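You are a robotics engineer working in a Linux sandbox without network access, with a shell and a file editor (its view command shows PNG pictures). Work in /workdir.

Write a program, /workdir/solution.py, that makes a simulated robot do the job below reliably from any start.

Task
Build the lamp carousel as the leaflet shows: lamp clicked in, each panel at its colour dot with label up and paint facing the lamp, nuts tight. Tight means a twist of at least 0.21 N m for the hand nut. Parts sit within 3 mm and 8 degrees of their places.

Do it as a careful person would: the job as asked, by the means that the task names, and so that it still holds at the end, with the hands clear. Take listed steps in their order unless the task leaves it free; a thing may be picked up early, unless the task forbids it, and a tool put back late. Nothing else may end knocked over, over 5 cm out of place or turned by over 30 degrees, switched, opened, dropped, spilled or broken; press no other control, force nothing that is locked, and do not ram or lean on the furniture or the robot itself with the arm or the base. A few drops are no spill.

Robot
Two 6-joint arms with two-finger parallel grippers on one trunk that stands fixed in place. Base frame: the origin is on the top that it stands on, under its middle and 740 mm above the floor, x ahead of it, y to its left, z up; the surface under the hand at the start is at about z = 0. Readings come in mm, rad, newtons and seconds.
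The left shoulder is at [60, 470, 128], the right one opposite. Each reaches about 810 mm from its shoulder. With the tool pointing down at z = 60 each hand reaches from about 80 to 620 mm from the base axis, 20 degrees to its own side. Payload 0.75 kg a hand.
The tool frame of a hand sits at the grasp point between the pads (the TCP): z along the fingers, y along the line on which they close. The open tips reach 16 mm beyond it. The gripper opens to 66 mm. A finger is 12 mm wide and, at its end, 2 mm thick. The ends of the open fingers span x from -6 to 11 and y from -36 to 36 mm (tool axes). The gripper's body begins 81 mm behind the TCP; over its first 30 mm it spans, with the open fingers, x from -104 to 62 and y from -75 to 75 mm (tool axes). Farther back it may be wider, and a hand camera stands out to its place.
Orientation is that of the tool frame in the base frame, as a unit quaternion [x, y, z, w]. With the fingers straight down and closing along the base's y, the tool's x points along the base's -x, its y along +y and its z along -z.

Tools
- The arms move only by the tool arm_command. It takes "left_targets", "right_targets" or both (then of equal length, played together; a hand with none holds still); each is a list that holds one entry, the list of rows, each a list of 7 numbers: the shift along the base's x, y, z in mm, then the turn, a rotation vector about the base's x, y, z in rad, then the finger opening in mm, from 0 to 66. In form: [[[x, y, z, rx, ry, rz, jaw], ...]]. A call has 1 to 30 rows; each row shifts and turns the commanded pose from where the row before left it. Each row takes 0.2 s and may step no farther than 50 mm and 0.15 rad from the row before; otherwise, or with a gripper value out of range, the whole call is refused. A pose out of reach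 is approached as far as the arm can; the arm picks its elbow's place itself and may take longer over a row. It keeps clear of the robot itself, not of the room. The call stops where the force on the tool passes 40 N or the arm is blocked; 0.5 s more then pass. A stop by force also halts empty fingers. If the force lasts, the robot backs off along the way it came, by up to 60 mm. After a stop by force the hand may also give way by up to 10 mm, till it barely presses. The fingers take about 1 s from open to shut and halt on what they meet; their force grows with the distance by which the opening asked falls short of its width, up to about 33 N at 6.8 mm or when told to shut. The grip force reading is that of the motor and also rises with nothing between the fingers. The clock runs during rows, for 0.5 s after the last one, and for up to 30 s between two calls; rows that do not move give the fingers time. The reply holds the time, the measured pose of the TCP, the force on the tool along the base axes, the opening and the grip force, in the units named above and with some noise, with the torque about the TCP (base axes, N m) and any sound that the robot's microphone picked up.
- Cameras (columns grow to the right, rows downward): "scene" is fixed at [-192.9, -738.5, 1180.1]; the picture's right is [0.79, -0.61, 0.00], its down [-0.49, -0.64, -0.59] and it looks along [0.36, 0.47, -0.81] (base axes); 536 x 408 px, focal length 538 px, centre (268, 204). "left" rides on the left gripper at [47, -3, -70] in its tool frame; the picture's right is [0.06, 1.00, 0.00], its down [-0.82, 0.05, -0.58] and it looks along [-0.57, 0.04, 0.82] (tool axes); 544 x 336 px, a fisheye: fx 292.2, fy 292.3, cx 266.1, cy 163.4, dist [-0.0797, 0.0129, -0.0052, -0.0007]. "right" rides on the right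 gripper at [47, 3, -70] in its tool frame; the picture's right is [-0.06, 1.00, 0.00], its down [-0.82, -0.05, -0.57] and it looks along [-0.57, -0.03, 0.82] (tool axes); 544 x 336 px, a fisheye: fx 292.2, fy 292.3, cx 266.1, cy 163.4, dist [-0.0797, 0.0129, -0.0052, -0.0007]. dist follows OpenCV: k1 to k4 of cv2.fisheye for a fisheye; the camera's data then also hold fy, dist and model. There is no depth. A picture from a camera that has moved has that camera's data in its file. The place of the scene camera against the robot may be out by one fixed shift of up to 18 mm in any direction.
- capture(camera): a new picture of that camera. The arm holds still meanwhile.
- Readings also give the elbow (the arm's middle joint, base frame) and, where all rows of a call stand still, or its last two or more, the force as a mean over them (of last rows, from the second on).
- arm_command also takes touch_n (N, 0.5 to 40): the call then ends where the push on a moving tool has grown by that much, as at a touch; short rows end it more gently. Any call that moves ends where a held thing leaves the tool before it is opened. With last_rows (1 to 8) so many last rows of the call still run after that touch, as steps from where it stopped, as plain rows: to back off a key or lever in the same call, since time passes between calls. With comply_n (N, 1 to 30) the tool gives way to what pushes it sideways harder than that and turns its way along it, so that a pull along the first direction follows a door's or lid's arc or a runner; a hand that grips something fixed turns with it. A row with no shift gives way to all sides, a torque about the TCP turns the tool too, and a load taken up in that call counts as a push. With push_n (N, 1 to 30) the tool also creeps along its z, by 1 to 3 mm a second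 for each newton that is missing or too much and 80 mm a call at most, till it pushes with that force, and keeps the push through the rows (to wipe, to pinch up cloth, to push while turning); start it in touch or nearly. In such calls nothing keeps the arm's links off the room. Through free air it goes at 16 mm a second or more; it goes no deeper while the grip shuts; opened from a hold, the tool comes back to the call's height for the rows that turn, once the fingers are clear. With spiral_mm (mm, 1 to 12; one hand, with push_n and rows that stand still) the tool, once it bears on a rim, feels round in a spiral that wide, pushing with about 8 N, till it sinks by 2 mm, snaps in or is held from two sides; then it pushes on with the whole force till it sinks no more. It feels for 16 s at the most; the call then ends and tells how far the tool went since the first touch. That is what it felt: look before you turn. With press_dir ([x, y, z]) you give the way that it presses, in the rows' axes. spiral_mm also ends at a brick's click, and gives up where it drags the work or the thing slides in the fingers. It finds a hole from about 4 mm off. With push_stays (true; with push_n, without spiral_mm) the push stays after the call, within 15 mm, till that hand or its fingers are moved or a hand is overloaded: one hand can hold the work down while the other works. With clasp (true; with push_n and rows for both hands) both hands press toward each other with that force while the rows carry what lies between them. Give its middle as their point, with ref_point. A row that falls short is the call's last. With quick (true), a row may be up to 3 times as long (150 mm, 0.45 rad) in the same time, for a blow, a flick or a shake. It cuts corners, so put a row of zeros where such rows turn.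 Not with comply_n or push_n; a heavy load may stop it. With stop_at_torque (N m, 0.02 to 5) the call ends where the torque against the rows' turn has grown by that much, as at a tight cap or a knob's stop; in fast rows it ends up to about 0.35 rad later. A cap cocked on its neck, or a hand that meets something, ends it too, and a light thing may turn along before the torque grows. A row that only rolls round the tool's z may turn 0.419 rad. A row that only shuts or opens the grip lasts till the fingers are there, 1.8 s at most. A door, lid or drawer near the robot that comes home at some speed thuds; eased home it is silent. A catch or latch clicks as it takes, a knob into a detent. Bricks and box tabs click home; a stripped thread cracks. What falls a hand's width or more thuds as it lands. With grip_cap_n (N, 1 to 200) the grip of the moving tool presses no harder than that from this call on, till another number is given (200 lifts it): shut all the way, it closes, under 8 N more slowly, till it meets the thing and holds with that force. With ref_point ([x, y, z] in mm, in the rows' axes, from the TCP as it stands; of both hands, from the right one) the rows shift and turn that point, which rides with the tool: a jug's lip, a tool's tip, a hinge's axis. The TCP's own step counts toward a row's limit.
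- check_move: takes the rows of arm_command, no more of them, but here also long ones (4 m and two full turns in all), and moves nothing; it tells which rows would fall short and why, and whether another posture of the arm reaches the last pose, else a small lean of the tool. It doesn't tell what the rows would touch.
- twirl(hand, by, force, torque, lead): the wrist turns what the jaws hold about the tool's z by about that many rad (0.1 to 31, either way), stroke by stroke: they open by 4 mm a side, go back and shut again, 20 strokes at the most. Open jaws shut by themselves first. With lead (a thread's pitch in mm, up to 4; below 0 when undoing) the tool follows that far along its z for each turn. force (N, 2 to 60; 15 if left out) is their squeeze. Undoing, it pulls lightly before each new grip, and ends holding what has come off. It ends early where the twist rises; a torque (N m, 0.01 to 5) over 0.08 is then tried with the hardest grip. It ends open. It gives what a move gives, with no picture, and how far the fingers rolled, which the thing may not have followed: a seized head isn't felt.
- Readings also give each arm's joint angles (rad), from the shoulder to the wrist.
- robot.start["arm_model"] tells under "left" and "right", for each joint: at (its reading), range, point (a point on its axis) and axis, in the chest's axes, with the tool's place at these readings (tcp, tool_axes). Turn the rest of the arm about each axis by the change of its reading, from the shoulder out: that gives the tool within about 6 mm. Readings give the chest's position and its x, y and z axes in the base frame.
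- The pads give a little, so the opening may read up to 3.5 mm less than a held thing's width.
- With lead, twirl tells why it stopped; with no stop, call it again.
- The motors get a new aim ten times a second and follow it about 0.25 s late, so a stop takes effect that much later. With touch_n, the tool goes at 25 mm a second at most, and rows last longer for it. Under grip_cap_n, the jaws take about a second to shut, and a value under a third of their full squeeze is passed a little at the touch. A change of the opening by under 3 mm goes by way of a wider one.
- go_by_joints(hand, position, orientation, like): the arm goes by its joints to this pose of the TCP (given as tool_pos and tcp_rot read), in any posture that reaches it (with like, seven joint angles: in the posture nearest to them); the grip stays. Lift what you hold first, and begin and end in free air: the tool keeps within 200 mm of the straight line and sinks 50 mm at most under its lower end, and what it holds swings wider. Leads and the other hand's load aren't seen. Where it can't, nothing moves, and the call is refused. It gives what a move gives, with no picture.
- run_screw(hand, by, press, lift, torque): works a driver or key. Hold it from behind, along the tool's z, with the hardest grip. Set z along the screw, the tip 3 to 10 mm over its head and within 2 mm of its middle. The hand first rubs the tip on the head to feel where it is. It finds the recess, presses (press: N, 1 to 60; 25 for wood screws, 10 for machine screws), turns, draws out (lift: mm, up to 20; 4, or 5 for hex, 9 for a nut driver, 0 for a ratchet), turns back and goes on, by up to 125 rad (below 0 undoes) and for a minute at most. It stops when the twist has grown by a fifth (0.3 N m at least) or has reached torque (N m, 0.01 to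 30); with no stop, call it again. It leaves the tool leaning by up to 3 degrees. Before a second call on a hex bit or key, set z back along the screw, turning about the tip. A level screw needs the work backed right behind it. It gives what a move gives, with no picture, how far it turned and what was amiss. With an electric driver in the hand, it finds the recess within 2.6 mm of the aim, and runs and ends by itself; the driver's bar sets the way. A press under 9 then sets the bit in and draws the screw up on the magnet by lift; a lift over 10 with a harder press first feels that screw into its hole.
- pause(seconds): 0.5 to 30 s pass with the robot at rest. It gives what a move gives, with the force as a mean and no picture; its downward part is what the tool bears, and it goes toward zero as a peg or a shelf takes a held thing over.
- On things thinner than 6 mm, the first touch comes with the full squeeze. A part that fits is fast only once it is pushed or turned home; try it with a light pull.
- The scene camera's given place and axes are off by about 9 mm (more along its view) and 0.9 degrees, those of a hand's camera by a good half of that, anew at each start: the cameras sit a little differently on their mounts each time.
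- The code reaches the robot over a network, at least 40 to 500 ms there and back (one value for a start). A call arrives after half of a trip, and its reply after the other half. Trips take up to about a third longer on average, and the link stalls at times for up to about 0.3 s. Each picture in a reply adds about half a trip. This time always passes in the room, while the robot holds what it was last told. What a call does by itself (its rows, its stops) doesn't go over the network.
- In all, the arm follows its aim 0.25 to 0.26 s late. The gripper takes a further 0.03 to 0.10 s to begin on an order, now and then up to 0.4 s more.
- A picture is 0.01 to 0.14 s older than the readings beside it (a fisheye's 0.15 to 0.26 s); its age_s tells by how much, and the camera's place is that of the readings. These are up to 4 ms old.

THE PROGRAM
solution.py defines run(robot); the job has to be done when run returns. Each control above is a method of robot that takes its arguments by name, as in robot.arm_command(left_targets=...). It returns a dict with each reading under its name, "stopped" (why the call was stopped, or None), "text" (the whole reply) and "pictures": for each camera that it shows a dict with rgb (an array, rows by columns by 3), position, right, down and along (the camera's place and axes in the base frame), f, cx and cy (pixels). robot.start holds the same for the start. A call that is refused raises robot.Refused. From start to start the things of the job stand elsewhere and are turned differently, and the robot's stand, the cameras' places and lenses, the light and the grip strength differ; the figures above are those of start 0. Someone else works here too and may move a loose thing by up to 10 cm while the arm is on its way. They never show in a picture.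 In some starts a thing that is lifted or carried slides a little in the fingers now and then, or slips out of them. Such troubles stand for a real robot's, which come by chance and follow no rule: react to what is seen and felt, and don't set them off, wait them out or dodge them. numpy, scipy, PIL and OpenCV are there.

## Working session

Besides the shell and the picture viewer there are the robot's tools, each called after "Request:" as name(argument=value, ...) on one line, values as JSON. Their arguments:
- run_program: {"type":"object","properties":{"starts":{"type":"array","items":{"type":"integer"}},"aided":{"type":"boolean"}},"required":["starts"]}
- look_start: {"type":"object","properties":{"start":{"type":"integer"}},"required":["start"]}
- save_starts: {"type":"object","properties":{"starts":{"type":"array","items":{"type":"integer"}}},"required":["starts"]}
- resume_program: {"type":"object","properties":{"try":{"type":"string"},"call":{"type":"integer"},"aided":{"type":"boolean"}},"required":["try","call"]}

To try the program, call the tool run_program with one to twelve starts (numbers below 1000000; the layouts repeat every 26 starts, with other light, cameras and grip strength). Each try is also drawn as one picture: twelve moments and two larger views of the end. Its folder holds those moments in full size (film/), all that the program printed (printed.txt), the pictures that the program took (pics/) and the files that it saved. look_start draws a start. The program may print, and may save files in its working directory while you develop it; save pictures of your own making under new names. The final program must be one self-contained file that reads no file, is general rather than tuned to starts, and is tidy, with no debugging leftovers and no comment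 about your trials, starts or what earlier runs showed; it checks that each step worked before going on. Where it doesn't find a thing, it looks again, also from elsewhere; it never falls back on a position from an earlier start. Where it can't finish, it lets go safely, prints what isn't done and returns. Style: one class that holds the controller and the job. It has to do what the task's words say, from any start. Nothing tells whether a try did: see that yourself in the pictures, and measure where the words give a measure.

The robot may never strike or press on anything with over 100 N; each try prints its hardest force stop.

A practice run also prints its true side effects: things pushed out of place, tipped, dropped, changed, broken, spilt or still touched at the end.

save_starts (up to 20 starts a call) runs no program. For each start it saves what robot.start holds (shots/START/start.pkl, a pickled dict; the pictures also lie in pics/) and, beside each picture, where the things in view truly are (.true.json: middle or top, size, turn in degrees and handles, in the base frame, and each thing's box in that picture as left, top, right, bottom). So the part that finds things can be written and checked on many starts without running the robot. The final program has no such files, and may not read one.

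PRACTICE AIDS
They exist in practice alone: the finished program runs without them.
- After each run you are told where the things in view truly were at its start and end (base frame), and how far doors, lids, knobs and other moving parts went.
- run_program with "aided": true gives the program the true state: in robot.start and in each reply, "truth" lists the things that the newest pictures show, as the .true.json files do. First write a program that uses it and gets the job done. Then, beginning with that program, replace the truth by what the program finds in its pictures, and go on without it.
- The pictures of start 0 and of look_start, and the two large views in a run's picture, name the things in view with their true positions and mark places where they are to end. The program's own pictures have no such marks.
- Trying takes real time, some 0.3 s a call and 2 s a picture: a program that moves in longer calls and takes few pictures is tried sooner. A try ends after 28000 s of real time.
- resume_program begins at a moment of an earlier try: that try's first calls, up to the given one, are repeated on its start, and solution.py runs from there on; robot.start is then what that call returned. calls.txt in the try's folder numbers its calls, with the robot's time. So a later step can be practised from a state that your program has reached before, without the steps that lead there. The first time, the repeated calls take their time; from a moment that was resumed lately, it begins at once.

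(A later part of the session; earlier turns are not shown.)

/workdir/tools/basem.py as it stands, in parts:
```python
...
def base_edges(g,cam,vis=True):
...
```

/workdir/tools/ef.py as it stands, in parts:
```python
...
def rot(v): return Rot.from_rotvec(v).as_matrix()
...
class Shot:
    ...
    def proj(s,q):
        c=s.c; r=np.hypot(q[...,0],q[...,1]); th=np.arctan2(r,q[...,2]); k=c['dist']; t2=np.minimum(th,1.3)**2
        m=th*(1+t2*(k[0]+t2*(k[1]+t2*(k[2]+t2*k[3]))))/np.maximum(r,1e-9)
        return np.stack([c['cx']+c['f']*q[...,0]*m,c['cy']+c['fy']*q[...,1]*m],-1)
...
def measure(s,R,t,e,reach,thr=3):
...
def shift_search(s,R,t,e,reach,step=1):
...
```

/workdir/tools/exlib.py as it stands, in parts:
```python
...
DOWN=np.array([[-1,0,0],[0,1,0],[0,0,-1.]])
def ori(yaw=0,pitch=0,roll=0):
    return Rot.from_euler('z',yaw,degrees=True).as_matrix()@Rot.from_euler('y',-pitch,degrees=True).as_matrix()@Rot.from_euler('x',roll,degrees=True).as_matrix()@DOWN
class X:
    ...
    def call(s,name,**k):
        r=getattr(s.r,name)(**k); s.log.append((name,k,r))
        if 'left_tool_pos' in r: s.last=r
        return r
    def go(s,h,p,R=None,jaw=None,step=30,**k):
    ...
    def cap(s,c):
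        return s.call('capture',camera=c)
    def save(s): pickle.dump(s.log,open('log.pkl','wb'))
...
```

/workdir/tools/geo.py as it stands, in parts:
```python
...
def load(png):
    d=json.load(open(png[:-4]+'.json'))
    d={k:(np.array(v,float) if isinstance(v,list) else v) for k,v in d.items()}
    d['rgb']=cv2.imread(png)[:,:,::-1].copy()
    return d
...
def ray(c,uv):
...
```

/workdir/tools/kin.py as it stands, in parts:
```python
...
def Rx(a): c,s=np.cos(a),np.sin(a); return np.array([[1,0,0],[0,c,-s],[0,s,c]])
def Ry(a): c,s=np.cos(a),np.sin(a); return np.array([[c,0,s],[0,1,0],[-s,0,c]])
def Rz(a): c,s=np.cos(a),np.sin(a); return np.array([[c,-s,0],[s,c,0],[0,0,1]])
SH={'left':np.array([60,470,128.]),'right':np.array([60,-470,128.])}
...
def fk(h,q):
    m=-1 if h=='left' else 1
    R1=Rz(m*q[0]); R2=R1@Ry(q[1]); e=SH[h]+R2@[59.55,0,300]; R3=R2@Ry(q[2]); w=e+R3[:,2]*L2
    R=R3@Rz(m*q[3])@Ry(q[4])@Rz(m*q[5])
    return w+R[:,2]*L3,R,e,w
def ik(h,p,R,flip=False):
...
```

View /workdir/tmp/m.png

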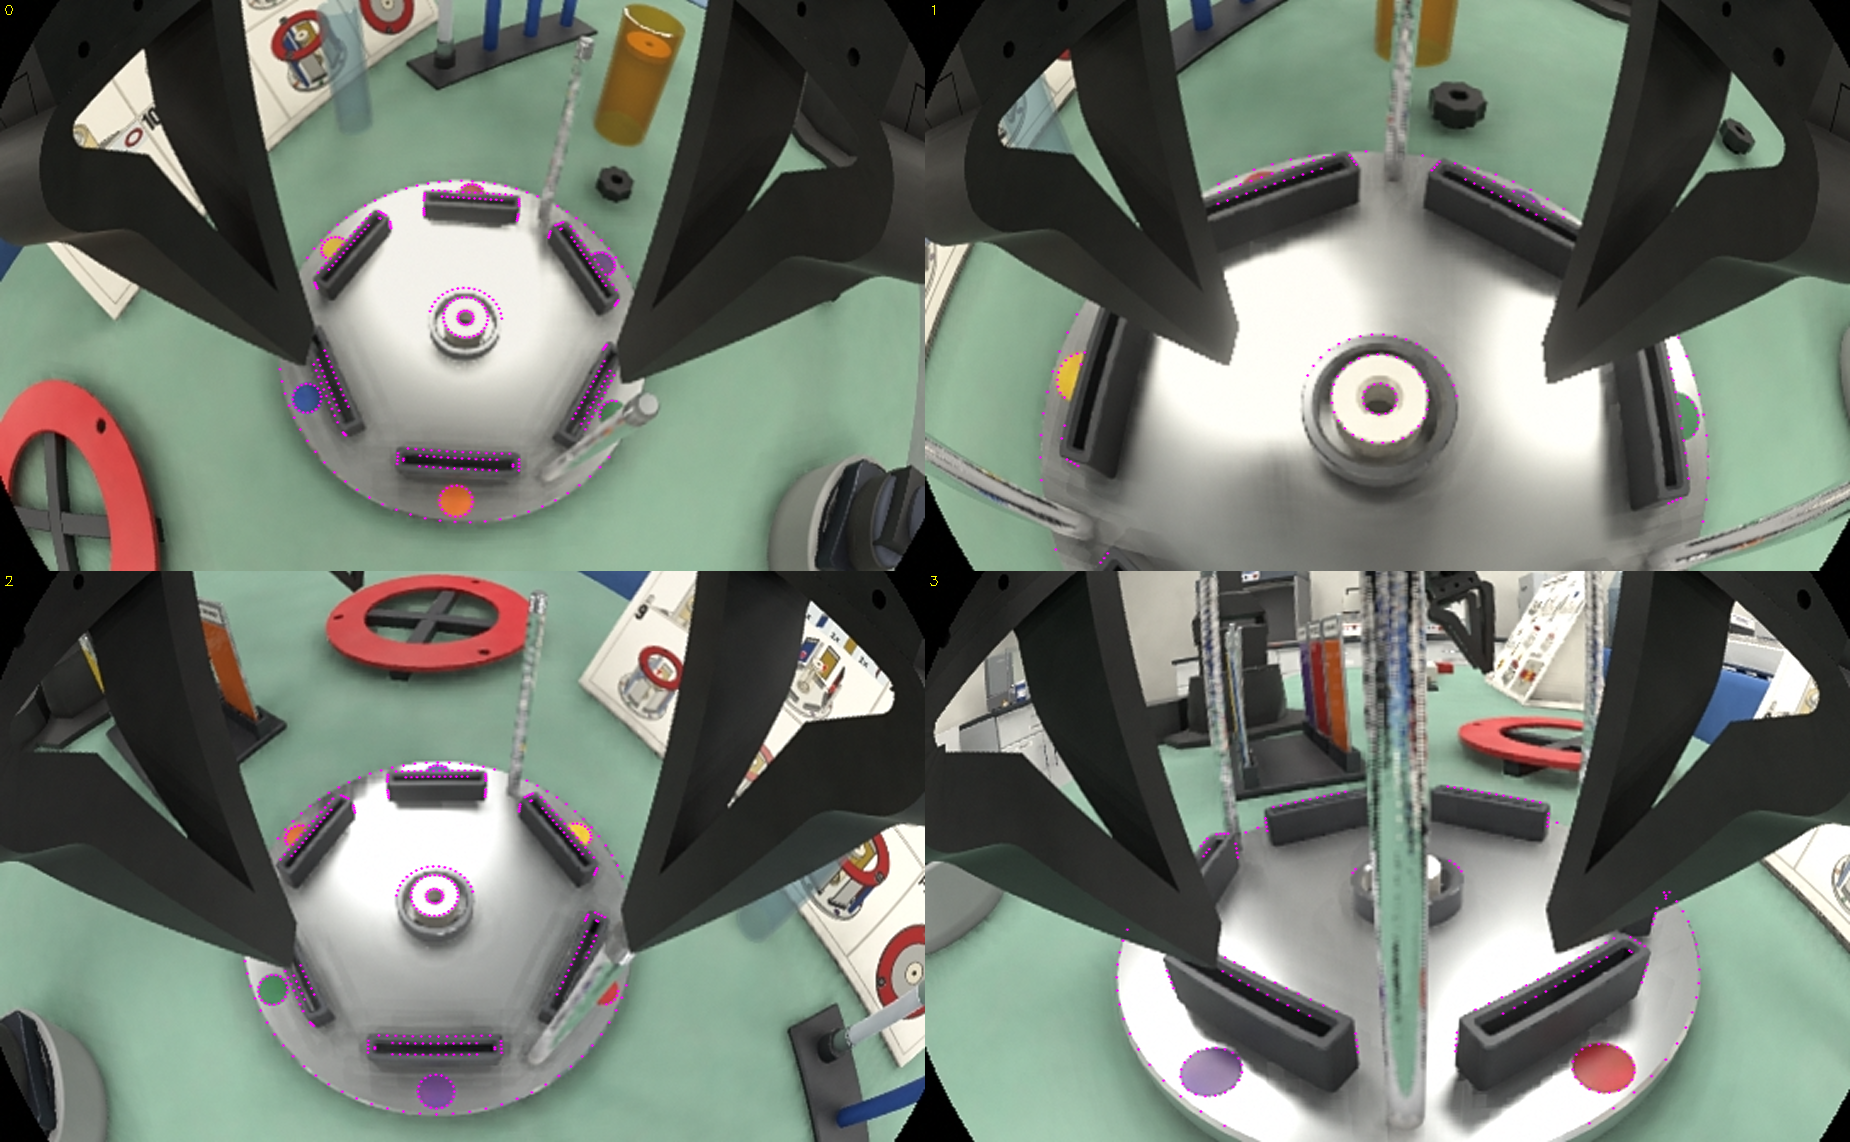

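```bash
cd /workdir
cat > tmp/a.py <<'E'
import sys; sys.path.insert(0,'tools')
from kin import *; import pickle
np.set_printoptions(precision=0,suppress=True,linewidth=200)
log=pickle.load(open('runs/006_start10/log.pkl','rb')); st=pickle.load(open('shots/10/start.pkl','rb'))
for h in('left','right'):
    p=np.array(st[h+'_tool_pos']); R=Rot.from_quat(st[h+'_tcp_rot']).as_matrix(); q0=np.delete(st[h+'_joint angles'],2)
    for n,k,r in log:
        if h+'_targets' in k:
            for row in k[h+'_targets'][0]:
                qp=ik(h,p,R)[0]
                p=p+row[:3]; R=Rot.from_rotvec(row[3:6]).as_matrix()@R
            qc=ik(h,p,R)[0]; q=np.delete(r[h+'_joint angles'],2)
            print(h[0],' '.join(f'{1000*a:6.0f}/{1000*b:4.0f}' for a,b in zip(qc-qp,qc-q)),np.round(np.degrees(q)),)
E
python3 tmp/a.py
```

```text
l    -30/  -3    -84/ -18    125/  30      0/  -2    -47/ -22    -28/  -4 [58. 16. 71.  0. 94. 58.]
l     14/  10     18/  -1    -16/  11     -3/ -23      8/ -25   -103/  -2 [64. 23. 65.  2. 97.  5.]
l    -42/   6    -40/ -19     76/  24     38/ -16    -73/ -43   -161/   8 [ 55.  10.  91.   7.  73. -36.]
l     25/  10    115/   6   -155/  -7    -16/ -24     70/ -24     28/  14 [ 64.  37.  60.   1.  84. -26.]
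l      4/  13     30/   3     -6/  -2     -0/ -24    -24/ -31      4/  16 [ 64.  40.  60.   1.  82. -26.]
l    -35/  -2    -75/ -21    163/  21    108/ -21   -177/ -45   -113/  23 [ 60.  25.  91.  15.  49. -40.]
l      9/  19     55/ -18   -189/  36    -33/ -28    195/ -46     10/  14 [ 61.  30.  51.   2. 100. -28.]
l      0/  19      0/ -19      0/  45      0/ -26      0/ -53      0/  14 [ 61.  30.  50.   1. 101. -28.]
l     28/   2    -65/  -5     34/  33     -0/  -3     31/ -13    141/   2 [ 73. -28. 109.   0.  98.  73.]
l      0/   2      0/  -3      0/  31      0/  -3      0/ -13      0/  -1 [ 73. -28. 109.   0.  98.  73.]
l      0/   2      0/  -3      0/  31      0/  -3      0/ -13      0/  -1 [ 73. -28. 109.   0.  98.  73.]
l    -34/  25     -9/ -16      5/  42      0/ -26      3/ -30   -153/  18 [ 55. -34. 113.   1. 101. -13.]
l      0/  27      0/ -16      0/  40      0/ -26      0/ -30      0/  21 [ 54. -34. 113.   1. 101. -13.]
l      0/  27      0/ -16      0/  40      0/ -26      0/ -30      0/  21 [ 54. -34. 113.   1. 101. -13.]
l     22/ -12     41/   8    -17/  14     -7/  13      9/ -26    139/   7 [ 96. -19. 116. -19.  92. 118.]
l      0/ -13     18/  16     55/  21     -2/  14    -69/ -27     22/  -2 [ 96. -18. 122. -19.  85. 121.]
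l      0/ -17    -13/  -3    -59/   4      0/  16     68/ -20    -22/ -12 [ 96. -18. 117. -19.  92. 119.]
l    -18/ -10     23/ -16    -21/  40     -8/   2     17/ -65   -132/ -10 [  37.  -19.  111.   -0.   91. -113.]
l      0/  -7      0/ -16      0/  40      0/   2      0/ -65      0/  -5 [  37.  -19.  111.   -0.   91. -113.]
l      0/  -7      0/ -16      0/  41      0/   2      0/ -67      0/  -5 [  37.  -19.  111.   -0.   91. -113.]
l     22/  21     13/   5     -8/  23     -0/ -24     -5/ -46    142/  28 [ 53. -13. 108.   1.  86. -15.]
l      0/  19      7/   3     44/  41      0/ -24    -51/ -51      0/  23 [ 53. -13. 110.   1.  83. -15.]
l      0/  19     -7/  -4    -44/  18     -0/ -24     51/ -40     -0/  19 [ 53. -13. 109.   1.  86. -15.]
l    -35/   2     43/  17    -55/  -1      5/ -11     18/ -19     84/  15 [28.  6. 87.  3. 92. 27.]
l      0/   2      6/  18     55/  13      0/ -13    -61/ -18     -3/  12 [28.  6. 89.  3. 88. 27.]
l      0/   2     -6/  12    -55/  -3     -0/ -13     61/ -12      3/  15 [28.  6. 87.  3. 91. 27.]
l     61/  12    -64/   3     89/  21   -103/ -31    -82/ -20    107/  38 [ 41. -15. 113. -17.  63.  46.]
l      0/  10     53/  37     53/  18    -48/ -44    -97/ -27     65/  60 [ 41.  -8. 129. -23.  42.  56.]
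r      0/   0      0/   2      0/  -4      0/  -0      0/   4      0/  -1 [19.  5. 86.  0. 90. 19.]
r     63/  -4     21/   5    -18/  -2     -1/   3     -6/  -9     64/  -2 [41.  7. 86. -0. 87. 41.]
r      0/  -4      9/   6     50/  11      0/   3    -59/ -13      0/  -2 [41.  8. 91. -0. 81. 41.]
r      0/  -2     -6/  -8    -54/  -0     -0/   3     60/  -4      0/  -2 [41.  8. 86. -0. 87. 41.]
r     23/  -0     19/   5    -16/ -17    -66/   3    -16/  -0    120/   6 [ 46.  10.  85. -14.  80.  68.]
r      0/  -2     40/  15     42/  -4    -14/   7    -79/  -9     27/  -1 [ 46.  17. 101. -17.  57.  75.]
r      0/  -2    -10/ -12    -79/ -13      5/  10     87/  -4    -22/  -3 [ 46.  11.  84. -14.  81.  68.]
r    -43/  -8     54/  11    -82/ -12     50/  12     70/   1   -131/ -13 [36. 19. 70. -1. 92. 36.]
r      0/  -8      1/  10     73/   2      0/  10    -74/  -1      0/ -11 [36. 19. 73. -1. 87. 36.]
r      0/  -8     -1/   0    -73/  -3     -0/  10     74/   3      0/ -11 [36. 19. 69. -1. 92. 36.]
r    -56/  -5    -51/  -9     61/  12      0/   2    -10/ -10    -56/  -8 [20. -1. 97. -0. 85. 20.]
r      0/  -5      9/   1     57/   9      0/   2    -65/  -9     -0/  -7 [ 20.  -1. 100.  -0.  81.  20.]
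r      0/  -5     -9/  -8    -57/ -13     -0/   2     65/   0      0/  -5 [20. -1. 98. -0. 84. 20.]
r     17/   6    -73/  -4     67/  12     -0/   2      7/  -6     17/   8 [ 22. -18. 114.  -0.  84.  22.]
r      0/   1     55/  28     52/  11      0/   2   -107/ -27      0/   1 [ 23. -10. 133.  -0.  57.  23.]
r    182/   1    -68/  21    140/  10   -251/ -10    -93/ -25    394/  13 [ 45. -25. 159. -26.  34.  65.]
r      0/  -4     -7/  -2    -95/  -3      8/   9     98/   0    -27/  -8 [ 45. -42. 133. -15.  76.  47.]
r     11/  -2     97/   7   -117/  -7     37/  12     44/  -2      6/   1 [57.  3. 92. -1. 85. 57.]
r      0/   1     47/  26     45/  10      0/  12    -92/ -23      0/  -4 [ 57.  10. 109.  -1.  60.  57.]
r      0/   0    -13/ -11    -83/ -12     -0/  12     96/  -0     -0/  -4 [57.  4. 92. -1. 85. 57.]
r    -63/  -8    -50/  -6     56/   6     -0/  10     -6/  -5    -63/ -10 [ 48.  -6. 102.  -1.  84.  48.]
r      0/  -8     11/  14     46/   7      0/   9    -56/ -12     -0/  -8 [ 48.  -6. 107.  -1.  78.  48.]
r      0/  -8     -8/  -4    -49/   3     -0/   9     56/ -10     -0/  -8 [ 48.  -6. 102.  -1.  84.  48.]
r     -6/  -8    172/  -4   -300/  -8      0/   9    128/   5     -6/  -6 [ 44.  40.  36.  -1. 105.  44.]
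r      0/  -4    -15/ -32     85/  11     -0/   9    -69/  -2      0/  -3 [44. 39. 46. -1. 97. 44.]
r      0/  -4     27/  -2   -107/ -13      0/   9     80/  10      0/  -3 [ 44.  40.  36.  -1. 105.  44.]
r     48/  14    -22/ -15     32/   0     -0/  -7    -10/  -0    -68/   2 [64. 17. 74.  0. 90.  5.]
r      0/  14      3/ -10     68/   3      0/  -5    -71/  -1     -0/   7 [64. 17. 77.  0. 86.  5.]
r    -58/  13    -25/ -11     66/  -1     79/ -19    -60/ -10   -191/  15 [ 49.   2. 108.  16.  57. -48.]
r     10/  17     54/  11     11/  -3     95/ -19    -84/ -27    -85/  23 [ 52.  11. 112.  33.  37. -61.]
```

```bash
cd /workdir; cat >> tools/exlib.py <<'E'
def split(h,p,R):
    z=R[:,2]; ax=np.cross([0,0,-1.],z); s=np.linalg.norm(ax); lean=ax/max(s,1e-9)*np.arctan2(s,-z[2])
    Y=Rot.from_rotvec(-lean).as_matrix()@R@DOWN; w=p-z*L3-SH[h]; az=np.arctan2(w[1],w[0])
    yaw=az+(np.arctan2(Y[1,0],Y[0,0])-az+np.pi)%(2*np.pi)-np.pi
    return np.r_[p,lean,yaw]
def join(v): return v[:3],Rot.from_rotvec(v[3:6]).as_matrix()@Rz(v[6])@DOWN
def rows(p0,R0,poses,jaw):
    out=[]
    for p,R in poses:
        out.append([*map(float,p-p0),*map(float,Rot.from_matrix(R@R0.T).as_rotvec()),float(jaw)]); p0,R0=p,R
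    return out
def fly(x,h,p,R,jaw=None,step=40):
    if jaw is not None: x.jaw[h]=jaw
    a,b=split(h,*x.cmd[h]),split(h,np.array(p,float),R); d=b-a
    n=int(max(1,np.ceil(np.linalg.norm(d[:3])/step),np.ceil((np.linalg.norm(d[3:6])+abs(d[6]))/0.14)))
    rs=rows(*x.cmd[h],[join(a+d*(k+1)/n) for k in range(n)],x.jaw[h])
    for i in range(0,n,30):
        r=x.call('arm_command',**{h+'_targets':[rs[i:i+30]]})
        if r['stopped']: print('STOP',r['stopped'])
        for k in r:
            if 'reach' in k: print(k,r[k])
    x.cmd[h]=(np.array(p,float),R); return r
E
cat > tmp/job.py <<'E'
import time
def run(robot):
    x=X(robot); t0=time.time(); print('t0',t0)
    B=np.array([t['centre'] for t in robot.start['truth'] if t['name']=='carousel base'][0]); B[2]=15
    park={'left':[300,380,250],'right':[300,-380,250]}
    for h in park: fly(x,h,park[h],ori(0,0))
    q0={h:ik(h,*x.cmd[h])[0] for h in park}
    for a in [-40,-32,-24,-16,-8,0,8,16,24,32,40,32,24,16,8,0,-8,-16,-24,-32,-40,0]:
        k={}
        for h in park:
            p,R=fk(h,q0[h]+a/1000)[:2]; k[h+'_targets']=[rows(*x.cmd[h],[(p,R)],66)]; x.cmd[h]=(p,R)
        x.call('arm_command',**k)
    rng=np.random.default_rng(1)
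    for h in park:
        for j in (45,20,0):
            x.jaw[h]=j; x.go(h,*x.cmd[h]); x.cap(h)
        x.jaw[h]=66; x.go(h,*x.cmd[h]); x.cap(h)
        P=[]
        while len(P)<16:
            yaw=-180+len(P)*22+(-60 if h=='left' else 60)+rng.uniform(0,25); lean=rng.normal(0,0.25,3); lean[2]=0
            R=Rot.from_rotvec(lean).as_matrix()@ori(yaw,0); d=R@Ry(-np.radians(rng.uniform(15,30)))@Rx(rng.uniform(-.1,.1))[:,2]
            p=B-d*rng.uniform(220,330)-R@[47,0,-70]; q,m,l=ik(h,p,R)
            if m>12 and l>0.1 and p[2]>185 and np.linalg.norm(lean)<0.55 and 130<p[0]<400: P.append((p,R))
            elif rng.random()<0.0005: P.append(None)
        P=[a for a in P if a is not None]; P.sort(key=lambda a:split(h,*a)[6])
        for p,R in P:
            fly(x,h,p,R); x.cap(h)
        fly(x,h,park[h],ori(0,0))
    print(time.time()-t0)
    x.save()
E
cat tools/kin.py tools/exlib.py tmp/job.py > solution.py
```

```text
(no output)
```

Request:
run_program(starts=[10,7,18], aided=true)

```text
start 10: the program ran to its end; ended at 124 s after 108 calls; force stops 0; side effects: none; picture: runs/007_start10/film.png
truly, at the start (base frame, mm): carousel base middle [285.0, 0.0, 77.0], turned -90.0 degrees; red exposure panel middle [210.0, 282.0, 68.0], turned -68.0 degrees; yellow exposure panel middle [116.0, 311.0, 68.0], turned -68.0 degrees; blue exposure panel middle [162.0, 196.0, 68.0], turned -68.0 degrees; orange exposure panel middle [233.0, 225.0, 68.0], turned -68.0 degrees; green exposure panel middle [143.0, 255.0, 68.0], turned -68.0 degrees; purple exposure panel middle [186.0, 339.0, 68.0], turned -68.0 degrees; narrow filter tube middle [458.0, -107.0, 57.0], turned -32.0 degrees; wide filter tube middle [278.0, -231.0, 57.0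], turned 157.0 degrees; filter lid middle [297.0, -370.0, 9.0], turned -53.0 degrees; spacer tube middle [423.0, -257.0, 67.0], turned -111.0 degrees; spacer tube middle [404.0, -306.0, 67.0], turned -111.0 degrees; spacer tube middle [386.0, -354.0, 67.0], turned -111.0 degrees; top ring middle [435.0, 285.0, 17.0], turned -89.0 degrees; xenon lamp middle [441.0, -208.0, 69.0], turned -111.0 degrees; hand nut middle [257.0, -155.0, 8.0], turned -57.0 degrees
truly, at the end (base frame, mm): carousel base middle [285.0, 0.0, 77.0], turned -90.0 degrees; red exposure panel middle [210.0, 282.0, 68.0], turned -68.0 degrees; yellow exposure panel middle [116.0, 311.0, 68.0], turned -68.0 degrees; blue exposure panel middle [162.0, 196.0, 68.0], turned -68.0 degrees; orange exposure panel middle [233.0, 225.0, 68.0], turned -68.0 degrees; green exposure panel middle [143.0, 255.0, 68.0], turned -68.0 degrees; purple exposure panel middle [186.0, 339.0, 68.0], turned -68.0 degrees; narrow filter tube middle [458.0, -107.0, 57.0], turned -32.0 degrees; wide filter tube middle [278.0, -231.0, 57.0], turned 157.0 degrees; filter lid middle [297.0, -370.0, 9.0], turned -53.0 degrees; spacer tube middle [423.0, -257.0, 67.0], turned -111.0 degrees; spacer tube middle [404.0, -306.0, 67.0], turned -111.0 degrees; spacer tube middle [386.0, -354.0, 67.0], turned -111.0 degrees; top ring middle [435.0, 285.0, 17.0], turned -89.0 degrees; xenon lamp middle [441.0, -208.0, 69.0], turned -111.0 degrees; hand nut middle [257.0, -155.0, 8.0], turned -57.0 degrees
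t0 1797881127.0693614
left go [300. 380. 250.] err [0.5 1.6 9.9] [-1.15 -0.34  0.11] F [-0.2, 0.3, 0.6] w 44.9 t 25.4 []
left go [300. 380. 250.] err [0.4 1.6 9.7] [-1.15 -0.34  0.23] F [1.4, -0.3, 1.8] w 20.2 t 27.0 []
left go [300. 380. 250.] err [0.3 1.7 9.5] [-1.15 -0.34  0.23] F [-0.9, 0.1, 1.2] w 0.3 t 28.4 []
left go [300. 380. 250.] err [0.3 1.4 9. ] [-1.15 -0.23  0.23] F [-0.6, -0.1, -0.9] w 65.8 t 30.4 []
right go [ 300. -380.  250.] err [0.2 0.9 2.9] [ 0.11 -0.46  0.11] F [-1.1, -0.6, -0.4] w 45.2 t 74.5 []
right go [ 300. -380.  250.] err [0.2 0.9 2.9] [ 0.11 -0.46  0.23] F [-1.0, 0.6, 0.0] w 19.8 t 75.9 []
right go [ 300. -380.  250.] err [0.2 0.9 2.9] [ 0.11 -0.46  0.23] F [-0.9, -0.1, -0.9] w 0.0 t 77.3 []
right go [ 300. -380.  250.] err [0.2 1.  2.9] [ 0.11 -0.46  0.23] F [-0.9, 0.6, 0.0] w 65.7 t 79.3 []
193.33345556259155

start 7: the program ran to its end; ended at 106 s after 108 calls; force stops 0; side effects: none; picture: runs/007_start7/film.png
truly, at the start (base frame, mm): carousel base middle [210.0, -27.0, 77.0], turned -92.0 degrees; red exposure panel middle [200.0, 256.0, 68.0], turned -104.0 degrees; yellow exposure panel middle [142.0, 335.0, 68.0], turned -104.0 degrees; blue exposure panel middle [112.0, 215.0, 68.0], turned -104.0 degrees; orange exposure panel middle [185.0, 196.0, 68.0], turned -104.0 degrees; green exposure panel middle [131.0, 274.0, 68.0], turned -104.0 degrees; purple exposure panel middle [216.0, 316.0, 68.0], turned -104.0 degrees; narrow filter tube middle [221.0, -192.0, 57.0], turned 15.0 degrees; wide filter tube middle [413.0, -41.0, 57.0], turned 135.0 degrees; filter lid middle [462.0, -350.0, 9.0], turned 148.0 degrees; spacer tube middle [370.0, -229.0, 67.0], turned -90.0 degrees; spacer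 tube middle [370.0, -281.0, 67.0], turned -90.0 degrees; spacer tube middle [370.0, -333.0, 67.0], turned -90.0 degrees; top ring middle [404.0, 282.0, 17.0], turned -94.0 degrees; xenon lamp middle [370.0, -177.0, 69.0], turned -90.0 degrees; hand nut middle [293.0, -255.0, 8.0], turned -115.0 degrees
truly, at the end (base frame, mm): carousel base middle [210.0, -27.0, 77.0], turned -92.0 degrees; red exposure panel middle [200.0, 256.0, 68.0], turned -104.0 degrees; yellow exposure panel middle [142.0, 335.0, 68.0], turned -104.0 degrees; blue exposure panel middle [112.0, 215.0, 68.0], turned -104.0 degrees; orange exposure panel middle [185.0, 196.0, 68.0], turned -104.0 degrees; green exposure panel middle [131.0, 274.0, 68.0], turned -104.0 degrees; purple exposure panel middle [216.0, 316.0, 68.0], turned -104.0 degrees; narrow filter tube middle [221.0, -192.0, 57.0], turned 15.0 degrees; wide filter tube middle [413.0, -41.0, 57.0], turned 135.0 degrees; filter lid middle [462.0, -350.0, 9.0], turned 148.0 degrees; spacer tube middle [370.0, -229.0, 67.0], turned -90.0 degrees; spacer tube middle [370.0, -281.0, 67.0], turned -90.0 degrees; spacer tube middle [370.0, -333.0, 67.0], turned -90.0 degrees; top ring middle [404.0, 282.0, 17.0], turned -94.0 degrees; xenon lamp middle [370.0, -177.0, 69.0], turned -90.0 degrees; hand nut middle [293.0, -255.0, 8.0], turned -115.0 degrees
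t0 1797881127.0086572
left go [300. 380. 250.] err [-1.2  2.5 10. ] [-1.26 -0.57  0.11] F [0.5, -0.1, 1.2] w 45.0 t 22.0 []
left go [300. 380. 250.] err [-1.4  2.6  8.8] [-1.15 -0.    0.11] F [0.1, 0.3, -0.2] w 19.9 t 23.3 []
left go [300. 380. 250.] err [-1.4  2.4  8.7] [-1.15 -0.    0.11] F [-1.1, -0.7, 0.4] w 0.0 t 24.4 []
left go [300. 380. 250.] err [-1.6  2.1  8.6] [-1.26  0.11  0.  ] F [-0.9, -1.2, 0.5] w 65.9 t 26.1 []
right go [ 300. -380.  250.] err [-2.  -0.9  2.3] [ 0.   -0.23  0.23] F [-0.6, -0.4, -0.8] w 44.5 t 64.6 []
right go [ 300. -380.  250.] err [-1.6 -1.2  2.3] [-0.11 -0.34  0.23] F [-0.3, -1.0, -0.2] w 20.0 t 65.9 []
right go [ 300. -380.  250.] err [-1.5 -0.4  2.2] [ 0.11 -0.46  0.23] F [0.1, 0.9, 1.6] w 0.0 t 67.3 []
right go [ 300. -380.  250.] err [-1.7 -1.   1.9] [-0.11 -0.23  0.23] F [0.0, -0.7, 1.1] w 65.8 t 69.0 []
178.25850439071655

start 18: the program ran to its end; ended at 120 s after 108 calls; force stops 0; side effects: none; picture: runs/007_start18/film.png
truly, at the start (base frame, mm): carousel base middle [281.0, -7.0, 77.0], turned -87.0 degrees; red exposure panel middle [275.0, 272.0, 68.0], turned -101.0 degrees; yellow exposure panel middle [212.0, 348.0, 68.0], turned -101.0 degrees; blue exposure panel middle [189.0, 226.0, 68.0], turned -101.0 degrees; orange exposure panel middle [263.0, 211.0, 68.0], turned -101.0 degrees; green exposure panel middle [204.0, 286.0, 68.0], turned -101.0 degrees; purple exposure panel middle [287.0, 333.0, 68.0], turned -101.0 degrees; narrow filter tube middle [259.0, -168.0, 57.0], turned -73.0 degrees; wide filter tube middle [140.0, -353.0, 57.0], turned -88.0 degrees; filter lid middle [442.0, -331.0, 9.0], turned -163.0 degrees; spacer tube middle [348.0, -234.0, 67.0],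 turned -84.0 degrees; spacer tube middle [353.0, -286.0, 67.0], turned -84.0 degrees; spacer tube middle [358.0, -338.0, 67.0], turned -84.0 degrees; top ring middle [477.0, 280.0, 17.0], turned -89.0 degrees; xenon lamp middle [343.0, -183.0, 69.0], turned -84.0 degrees; hand nut middle [94.0, -187.0, 8.0], turned 69.0 degrees
truly, at the end (base frame, mm): carousel base middle [281.0, -7.0, 77.0], turned -87.0 degrees; red exposure panel middle [275.0, 272.0, 68.0], turned -101.0 degrees; yellow exposure panel middle [212.0, 348.0, 68.0], turned -101.0 degrees; blue exposure panel middle [189.0, 226.0, 68.0], turned -101.0 degrees; orange exposure panel middle [263.0, 211.0, 68.0], turned -101.0 degrees; green exposure panel middle [204.0, 286.0, 68.0], turned -101.0 degrees; purple exposure panel middle [287.0, 333.0, 68.0], turned -101.0 degrees; narrow filter tube middle [259.0, -168.0, 57.0], turned -73.0 degrees; wide filter tube middle [140.0, -353.0, 57.0], turned -88.0 degrees; filter lid middle [442.0, -331.0, 9.0], turned -163.0 degrees; spacer tube middle [348.0, -234.0, 67.0], turned -84.0 degrees; spacer tube middle [353.0, -286.0, 67.0], turned -84.0 degrees; spacer tube middle [358.0, -338.0, 67.0], turned -84.0 degrees; top ring middle [477.0, 280.0, 17.0], turned -89.0 degrees; xenon lamp middle [343.0, -183.0, 69.0], turned -84.0 degrees; hand nut middle [94.0, -187.0, 8.0], turned 69.0 degrees
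t0 1797881127.9927716
left go [300. 380. 250.] err [-0.8  3.2 10.6] [-1.03 -0.46  0.34] F [0.4, 0.9, 0.8] w 44.8 t 24.9 []
left go [300. 380. 250.] err [-0.8  3.3  9.7] [-1.03 -0.34  0.34] F [0.3, -0.5, 1.0] w 20.1 t 26.4 []
left go [300. 380. 250.] err [-0.9  3.2  9.6] [-1.03 -0.34  0.34] F [0.3, -0.4, 0.0] w 0.0 t 27.7 []
left go [300. 380. 250.] err [-1.   3.   9.4] [-1.15 -0.34  0.46] F [0.6, 0.2, 0.9] w 65.4 t 29.8 []
right go [ 300. -380.  250.] err [-0.2 -2.1  1.7] [ 0.11 -0.23  0.11] F [-0.4, -0.5, 0.1] w 44.9 t 72.3 []
right go [ 300. -380.  250.] err [-0.2 -2.1  1.7] [ 0.   -0.23  0.11] F [0.3, 0.0, -0.9] w 20.1 t 73.8 []
right go [ 300. -380.  250.] err [-0.2 -2.1  1.7] [ 0.   -0.23  0.11] F [-0.1, -0.1, -0.4] w 0.3 t 75.3 []
right go [ 300. -380.  250.] err [ 0.1 -1.7  1.6] [ 0.11 -0.23  0.11] F [-0.8, -0.3, -0.2] w 66.0 t 77.3 []
189.1998429298401
```

```bash
cd /workdir; ls runs; for R in $(ls -d runs/* | tail -3); do grep -v ' go ' $R/printed.txt; done
```

```text
002_start1
004_start10
005_start18
006_start10
007_start10
007_start18
007_start7
t0 1797881127.0693614
193.33345556259155
t0 1797881127.9927716
189.1998429298401
t0 1797881127.0086572
178.25850439071655
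```

```bash
cd /workdir
cat > tmp/a.py <<'E'
import sys; sys.path.insert(0,'tools')
from kin import *; import pickle
np.set_printoptions(precision=0,suppress=True,linewidth=200)
A=[-40,-32,-24,-16,-8,0,8,16,24,32,40,32,24,16,8,0,-8,-16,-24,-32,-40,0]
for s in (10,7,18):
  log=pickle.load(open(f'runs/007_start{s}/log.pkl','rb'))
  L=[r for n,k,r in log if 'left_targets' in k and 'right_targets' in k]
  for h in('left','right'):
    q0=ik(h,[300,380 if h=='left' else -380,250],np.diag([-1.,1,-1]))[0]
    e=np.array([a-1000*(np.delete(r[h+'_joint angles'],2)-q0) for a,r in zip(A,L)])
    print(s,h,'half',(e[6:11].mean(0)-e[16:21].mean(0))/2,'mid',(e[6:11].mean(0)+e[16:21].mean(0))/2,'sd',np.round(e[6:11].std(0),1), 'last',e[-1])
    if s==10 and h=='right': print(e.T)
E
python3 tmp/a.py
sed -i "s/^G=dict.*/G=dict(zp=12,rp=107.0,rs=78,hl=28.9,hw=5.45,zs=28,rd=96,dr=8.25,sr=11.75,sz=26,hr=19.9,hz=20,sw=2.6,sc=2.1,sl=26.3,hole=4.1,hc=1.0)/" tools/basem.py
cat > tmp/poses.py <<'E'
import sys,os; os.environ['OMP_NUM_THREADS']='1'; sys.path.insert(0,'tools')
from geo import ray; from mont import mont; from basem import *
from scipy.optimize import least_squares
import pickle
np.set_printoptions(precision=2,suppress=True,linewidth=200)
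out={}
for st in (10,7,18):
    log=pickle.load(open(f'runs/007_start{st}/log.pkl','rb'))
    b=[t for t in log[0][2]['truth'] if t['name']=='carousel base'][0]; B=np.array(b['centre'])*[1,1,0]; RB=Rz(np.radians(b['yaw']+90))
    last=None; out[st]=[]
    for n,k,r in log:
        if n!='capture': last=r; continue
        h=k['camera']
        if abs(last[h+'_tool_pos'][1])>360: continue
        s=Shot(r['pictures'][h]); g=G
        R,t=RB.T@s.R,RB.T@(s.t-B); e=base_edges(g,t); d,sc,m=shift_search(s,R,t,e,36)
        a,b=ray(s.c,m)@RB,ray(s.c,m+d)@RB; R=rot(np.cross(b,a))@R
        for reach in(8,6,4,3,2,2):
            e=base_edges(g,t); e.ok=e.ok&(e.tag!=8); i,n,dd,w=measure(s,R,t,e,reach)
            f=lambda x:((s.proj((e.P[i]-t-x[3:])@(rot(x[:3]/200)@R))*n).sum(1)-dd)*w
            x=least_squares(f,np.zeros(6),loss='cauchy',f_scale=reach/4).x; R=rot(x[:3]/200)@R; t=t+x[3:]
        Rw,tw=RB@R,RB@t+B
        out[st].append(dict(h=h,q=np.delete(last[h+'_joint angles'],2),p=np.array(last[h+'_tool_pos']),quat=last[h+'_tcp_rot'],R0=s.R,t0=s.t,R=Rw,t=tw,n=len(i),res=np.median(abs(f(x))),c=s.c,B=B,RB=RB))
        if st!=7: print(st,h[0],len(i),round(np.median(abs(f(x))),2),'q',np.round(np.degrees(out[st][-1]['q'])),'dp',tw-s.t,'dr',np.degrees(Rot.from_matrix(Rw@s.R.T).as_rotvec()))
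pickle.dump(out,open('tmp/poses.pkl','wb'))
E
time python3 tmp/poses.py
```

```text
10 left half [ 4. 10.  6.  4.  3. -0.] mid [ 18.   3.  22. -18. -25.  16.] sd [2. 1. 2. 2. 1. 3.] last [ 22.   9.  30. -12. -17.  19.]
10 right half [ 4. 10.  3.  5.  2.  5.] mid [ 1.  2.  4. -0. -3.  2.] sd [2. 1. 1. 1. 2. 2.] last [ 1.  9. 14.  3. -1.  3.]
[[ -0.   6.   2.   6.  12.   8.   6.   3.   3.   7.   5.  -2.  -6.  -7.  -5.  -1.  -5.  -4.  -0.  -1.  -4.   1.]
 [ -7.   3.  11.  10.   8.   7.  11.  14.  12.  13.  14.   6.  -2.  -5.  -8.  -5.  -6.  -9. -10.  -8.  -7.   9.]
 [  2.  10.   8.   7.  11.   9.   5.   7.   8.   8.   9.   1.  -4.   0.   3.   0.   1.   3.   2.   0.  -3.  14.]
 [ -7.  -1.   2.   5.  -3.   0.   3.   6.   7.   4.   5.  -3.  -2.   0.   3.  -3.  -5.  -4.  -5.  -8.  -7.   3.]
 [-10.  -2.   3.  -0.  -1.   2.   3.  -1.  -2.  -3.  -2.  -6.  -7. -10.  -9.  -5.  -4.  -5.  -4.  -5.  -3.  -1.]
 [ -0.   8.   3.   6.  12.  10.   7.   5.   4.  11.   8.  -0.  -3.  -5.  -5.   1.  -2.  -4.  -2.  -3.  -6.   3.]]
7 left half [2. 7. 6. 6. 2. 0.] mid [ 19.   5.  20. -20. -22.  17.] sd [1. 2. 2. 1. 2. 2.] last [ 26.  16.  23. -14. -19.  22.]
7 right half [5. 7. 8. 2. 1. 5.] mid [-1.  4. -2.  0. -4.  1.] sd [2. 1. 2. 2. 2. 2.] last [ 3. 14.  7.  2. -0.  6.]
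18 left half [5. 9. 7. 5. 2. 1.] mid [ 19.   6.  20. -20. -24.  17.] sd [1. 1. 2. 1. 2. 2.] last [ 24.  12.  28. -14. -21.  20.]
18 right half [5. 7. 7. 2. 3. 3.] mid [ 3.  5. -2. -1. -4.  5.] sd [2. 2. 2. 2. 2. 2.] last [12. 10.  7.  2. -0. 12.]
10 l 324 0.24 q [  56.    8.   87.   13.   64. -162.] dp [ 7.42  5.   -0.58] dr [ 0.01  1.89 -1.59]
10 l 405 0.23 q [  56.   27.   59.    4.   80. -160.] dp [ 6.49  4.91 -2.32] dr [-0.22  2.65 -1.9 ]
10 l 376 0.22 q [  67.   12.   75.   -9.   77. -113.] dp [ 6.44  5.29 -2.58] dr [ 0.48  2.31 -2.13]
10 l 386 0.24 q [ 67.   6.  89. -11.  68. -96.] dp [ 6.55  7.78 -2.27] dr [ 0.53  2.19 -1.45]
10 l 419 0.28 q [ 50.  32.  47.   7. 101. -76.] dp [ 6.56  8.4  -1.57] dr [-1.24  2.27 -2.21]
10 l 368 0.23 q [ 66.  -1.  96.  -7.  67. -50.] dp [ 2.46  9.5  -2.31] dr [ 0.2   1.83 -1.34]
10 l 384 0.23 q [ 67.  20.  68.  -6.  88. -34.] dp [ 1.72 11.42 -1.74] dr [-0.44  1.62 -1.84]
10 l 345 0.19 q [ 80.   3.  93. -23.  81.  -1.] dp [-0.23  8.18 -1.79] dr [ 1.08  1.74 -1.28]
10 l 371 0.23 q [51. 13. 77. 14. 84.  3.] dp [-0.42  8.24  1.83] dr [-0.92  1.   -1.73]
10 l 406 0.23 q [69.  6. 91. -3. 70. 41.] dp [-2.53  6.21  0.16] dr [ 0.47  1.21 -1.36]
10 l 352 0.24 q [ 76.  34.  44.  -8. 112.  55.] dp [-2.32  4.62 -0.47] dr [ 0.86  1.66 -2.11]
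10 l 428 0.23 q [ 72.  35.  39.  -1. 105.  85.] dp [-1.58  2.03 -0.1 ] dr [ 1.18  1.25 -2.29]
10 l 426 0.22 q [ 75.  27.  50.  -8.  94. 111.] dp [-1.41  1.19 -1.55] dr [ 1.57  1.51 -2.13]
10 l 335 0.21 q [ 68.  25.  64.  -1.  83. 121.] dp [0.8  0.04 0.71] dr [ 1.18  1.29 -1.77]
10 l 329 0.26 q [ 65.   9.  88.   1.  63. 156.] dp [ 4.32 -0.02 -0.61] dr [ 1.36  1.51 -1.42]
10 l 465 0.22 q [ 54.  33.  43.  19.  95. 159.] dp [6.23 1.33 0.43] dr [-0.03  1.7  -2.58]
10 r 374 0.21 q [ 50.  11.  87.  23.  64. 160.] dp [ -3.75   2.42 -10.81] dr [-2.75 -1.32  3.25]
10 r 401 0.25 q [ 73.  36.  43. -10.  91. 162.] dp [ -2.75   0.21 -10.08] dr [-3.03 -1.95  1.49]
10 r 431 0.28 q [ 59.  26.  55.  17.  92. 112.] dp [ -0.78  -1.06 -11.34] dr [-2.7  -2.01  2.07]
10 r 401 0.22 q [ 72.  20.  67.   0.  80. 114.] dp [  0.35  -2.99 -10.35] dr [-2.38 -2.28  2.11]
10 r 326 0.22 q [62. 27. 60. 10. 91. 94.] dp [ 1.59 -2.95 -9.09] dr [-2.57 -1.6   2.26]
10 r 331 0.21 q [ 76.  28.  58. -10.  94.  84.] dp [ 4.55 -4.32 -6.43] dr [-2.22 -1.72  1.81]
10 r 445 0.23 q [ 70.  28.  48.   3. 103.  59.] dp [ 4.84 -2.9  -8.55] dr [-2.09 -1.86  1.76]
10 r 436 0.18 q [ 44.  26.  56.  23. 106.   0.] dp [ 6.08 -1.58 -9.13] dr [-1.7  -0.88  2.39]
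10 r 417 0.22 q [ 73.  21.  66. -10.  94.   2.] dp [ 7.61  0.81 -3.47] dr [-2.13 -1.24  1.96]
10 r 418 0.23 q [ 63.  30.  51.   2. 107. -15.] dp [ 6.03  1.02 -5.55] dr [-2.13 -1.11  1.81]
10 r 359 0.32 q [ 44.  33.  51.  21. 107. -55.] dp [ 5.67  3.13 -7.33] dr [-1.95 -0.39  2.46]
10 r 351 0.24 q [ 43.  28.  61.  17.  94. -90.] dp [ 4.67  5.18 -7.48] dr [-2.22 -0.05  2.74]
10 r 438 0.2 q [ 60.  37.  37.  -3. 105. -93.] dp [ 2.76  4.88 -5.96] dr [-2.53 -0.3   1.59]
10 r 384 0.26 q [  73.   12.   80.  -15.   75. -115.] dp [ 0.95  5.93 -4.86] dr [-2.82 -1.65  1.79]
10 r 406 0.25 q [  67.    8.   85.   -8.   65. -129.] dp [ 0.42  4.75 -6.03] dr [-3.14 -1.87  1.89]
10 r 429 0.19 q [  71.   35.   41.  -12.   92. -162.] dp [-2.75  2.78 -8.62] dr [-3.18 -1.73  1.23]
18 l 311 0.21 q [  58.    9.   86.   12.   64. -160.] dp [ 2.82 -1.26 -6.07] dr [-1.67  1.21  1.31]
18 l 421 0.25 q [  57.   27.   58.    4.   81. -159.] dp [ 0.07  0.06 -8.07] dr [-2.08  1.01  0.97]
18 l 351 0.23 q [  68.   14.   72.   -9.   78. -112.] dp [ 1.31 -0.13 -6.77] dr [-2.01  0.68  0.63]
18 l 371 0.24 q [ 68.   8.  87. -12.  69. -94.] dp [ 1.1   0.5  -6.54] dr [-2.09  0.6   0.79]
18 l 411 0.31 q [ 52.  34.  45.   8. 102. -75.] dp [ -2.01   2.93 -10.55] dr [-1.64  0.1   0.97]
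18 l 345 0.3 q [ 67.  -0.  95.  -7.  67. -49.] dp [-1.18 -0.5  -9.22] dr [-2.14  0.69  0.88]
18 l 359 0.27 q [ 68.  21.  67.  -7.  88. -33.] dp [-3.45  3.8  -9.74] dr [-2.    0.01  0.82]
18 l 327 0.29 q [ 82.   4.  91. -23.  82.   0.] dp [-1.36  0.04 -8.63] dr [-1.98  0.79  0.68]
18 l 342 0.27 q [53. 14. 76. 14. 84.  4.] dp [-6.13 -0.56 -7.69] dr [-0.98 -0.29  1.04]
18 l 402 0.27 q [71.  7. 91. -3. 69. 42.] dp [-4.31 -2.6  -6.65] dr [-1.4   0.87  0.83]
18 l 361 0.28 q [ 77.  37.  38.  -8. 115.  55.] dp [-6.17  0.86 -9.93] dr [-1.26 -0.06  0.72]
18 l 404 0.27 q [ 73.  38.  34.  -1. 107.  86.] dp [-5.51 -2.27 -8.1 ] dr [-0.7   0.36  0.65]
18 l 400 0.23 q [ 76.  29.  47.  -8.  95. 112.] dp [-3.12 -3.99 -6.29] dr [-1.1   0.75  0.59]
18 l 384 0.24 q [ 70.  26.  62.  -1.  83. 123.] dp [-2.21 -4.51 -4.72] dr [-1.12  0.51  0.75]
18 l 352 0.25 q [ 66.  10.  87.   1.  63. 158.] dp [ 0.07 -5.74 -4.74] dr [-1.3   0.77  0.85]
18 l 449 0.23 q [ 56.  34.  39.  19.  96. 161.] dp [ 0.17 -3.04 -7.44] dr [-1.08  0.78  1.14]
18 r 318 0.24 q [ 44.  30.  60.  29.  87. 125.] dp [ 2.22  5.63 -9.51] dr [-3.81 -1.63  2.09]
18 r 388 0.28 q [ 58.  24.  60.  18.  90. 111.] dp [ 0.89  7.67 -8.8 ] dr [-3.71 -2.57  1.17]
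18 r 394 0.22 q [ 72.  19.  71.   0.  79. 114.] dp [-0.78  6.51 -5.13] dr [-3.02 -3.07  1.22]
18 r 328 0.21 q [ 66.  40.  37.   5. 107.  90.] dp [-0.24  7.41 -6.55] dr [-3.23 -2.95  0.46]
18 r 432 0.24 q [61. 21. 70. 15. 89. 50.] dp [-0.31  5.17 -4.83] dr [-3.17 -2.92  1.47]
18 r 444 0.24 q [53. 25. 59. 22. 99. 40.] dp [-1.4   4.46 -5.16] dr [-3.24 -2.88  1.18]
18 r 370 0.23 q [ 80.  36.  48. -18. 111.  36.] dp [-4.89  6.52 -2.6 ] dr [-2.18 -3.23  0.57]
18 r 347 0.26 q [58.  0. 96. 10. 75. -4.] dp [-0.99  0.16 -2.13] dr [-2.86 -2.89  1.72]
18 r 384 0.24 q [ 76.   5.  93. -19.  80. -17.] dp [-2.82  2.46  1.53] dr [-2.07 -3.26  1.27]
18 r 422 0.28 q [ 57.   7.  87.   4.  77. -66.] dp [ 0.34 -1.55  1.41] dr [-3.04 -2.58  1.33]
18 r 354 0.19 q [ 56.  12.  79.   8.  83. -87.] dp [ 0.87 -1.57  0.54] dr [-3.   -2.25  1.32]
18 r 392 0.24 q [  53.   19.   67.    3.   89. -103.] dp [ 1.25 -1.02  0.2 ] dr [-2.94 -1.76  1.05]
18 r 432 0.24 q [  52.   25.   54.    9.   94. -124.] dp [ 2.37 -1.1  -1.92] dr [-3.25 -1.71  0.61]
18 r 356 0.16 q [  58.   -1.   95.    7.   60. -145.] dp [ 1.88  0.27 -2.78] dr [-3.14 -1.98  1.65]
18 r 425 0.21 q [  62.   22.   62.   -5.   79. -163.] dp [ 1.04  2.45 -1.6 ] dr [-3.17 -2.07  0.8 ]
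18 r 350 0.24 q [  85.   35.   44.  -31.   99. -168.] dp [-1.43  6.01  1.16] dr [-2.34 -2.9  -0.16]
real	0m35.563s
user	0m33.843s
sys	0m1.728s
```

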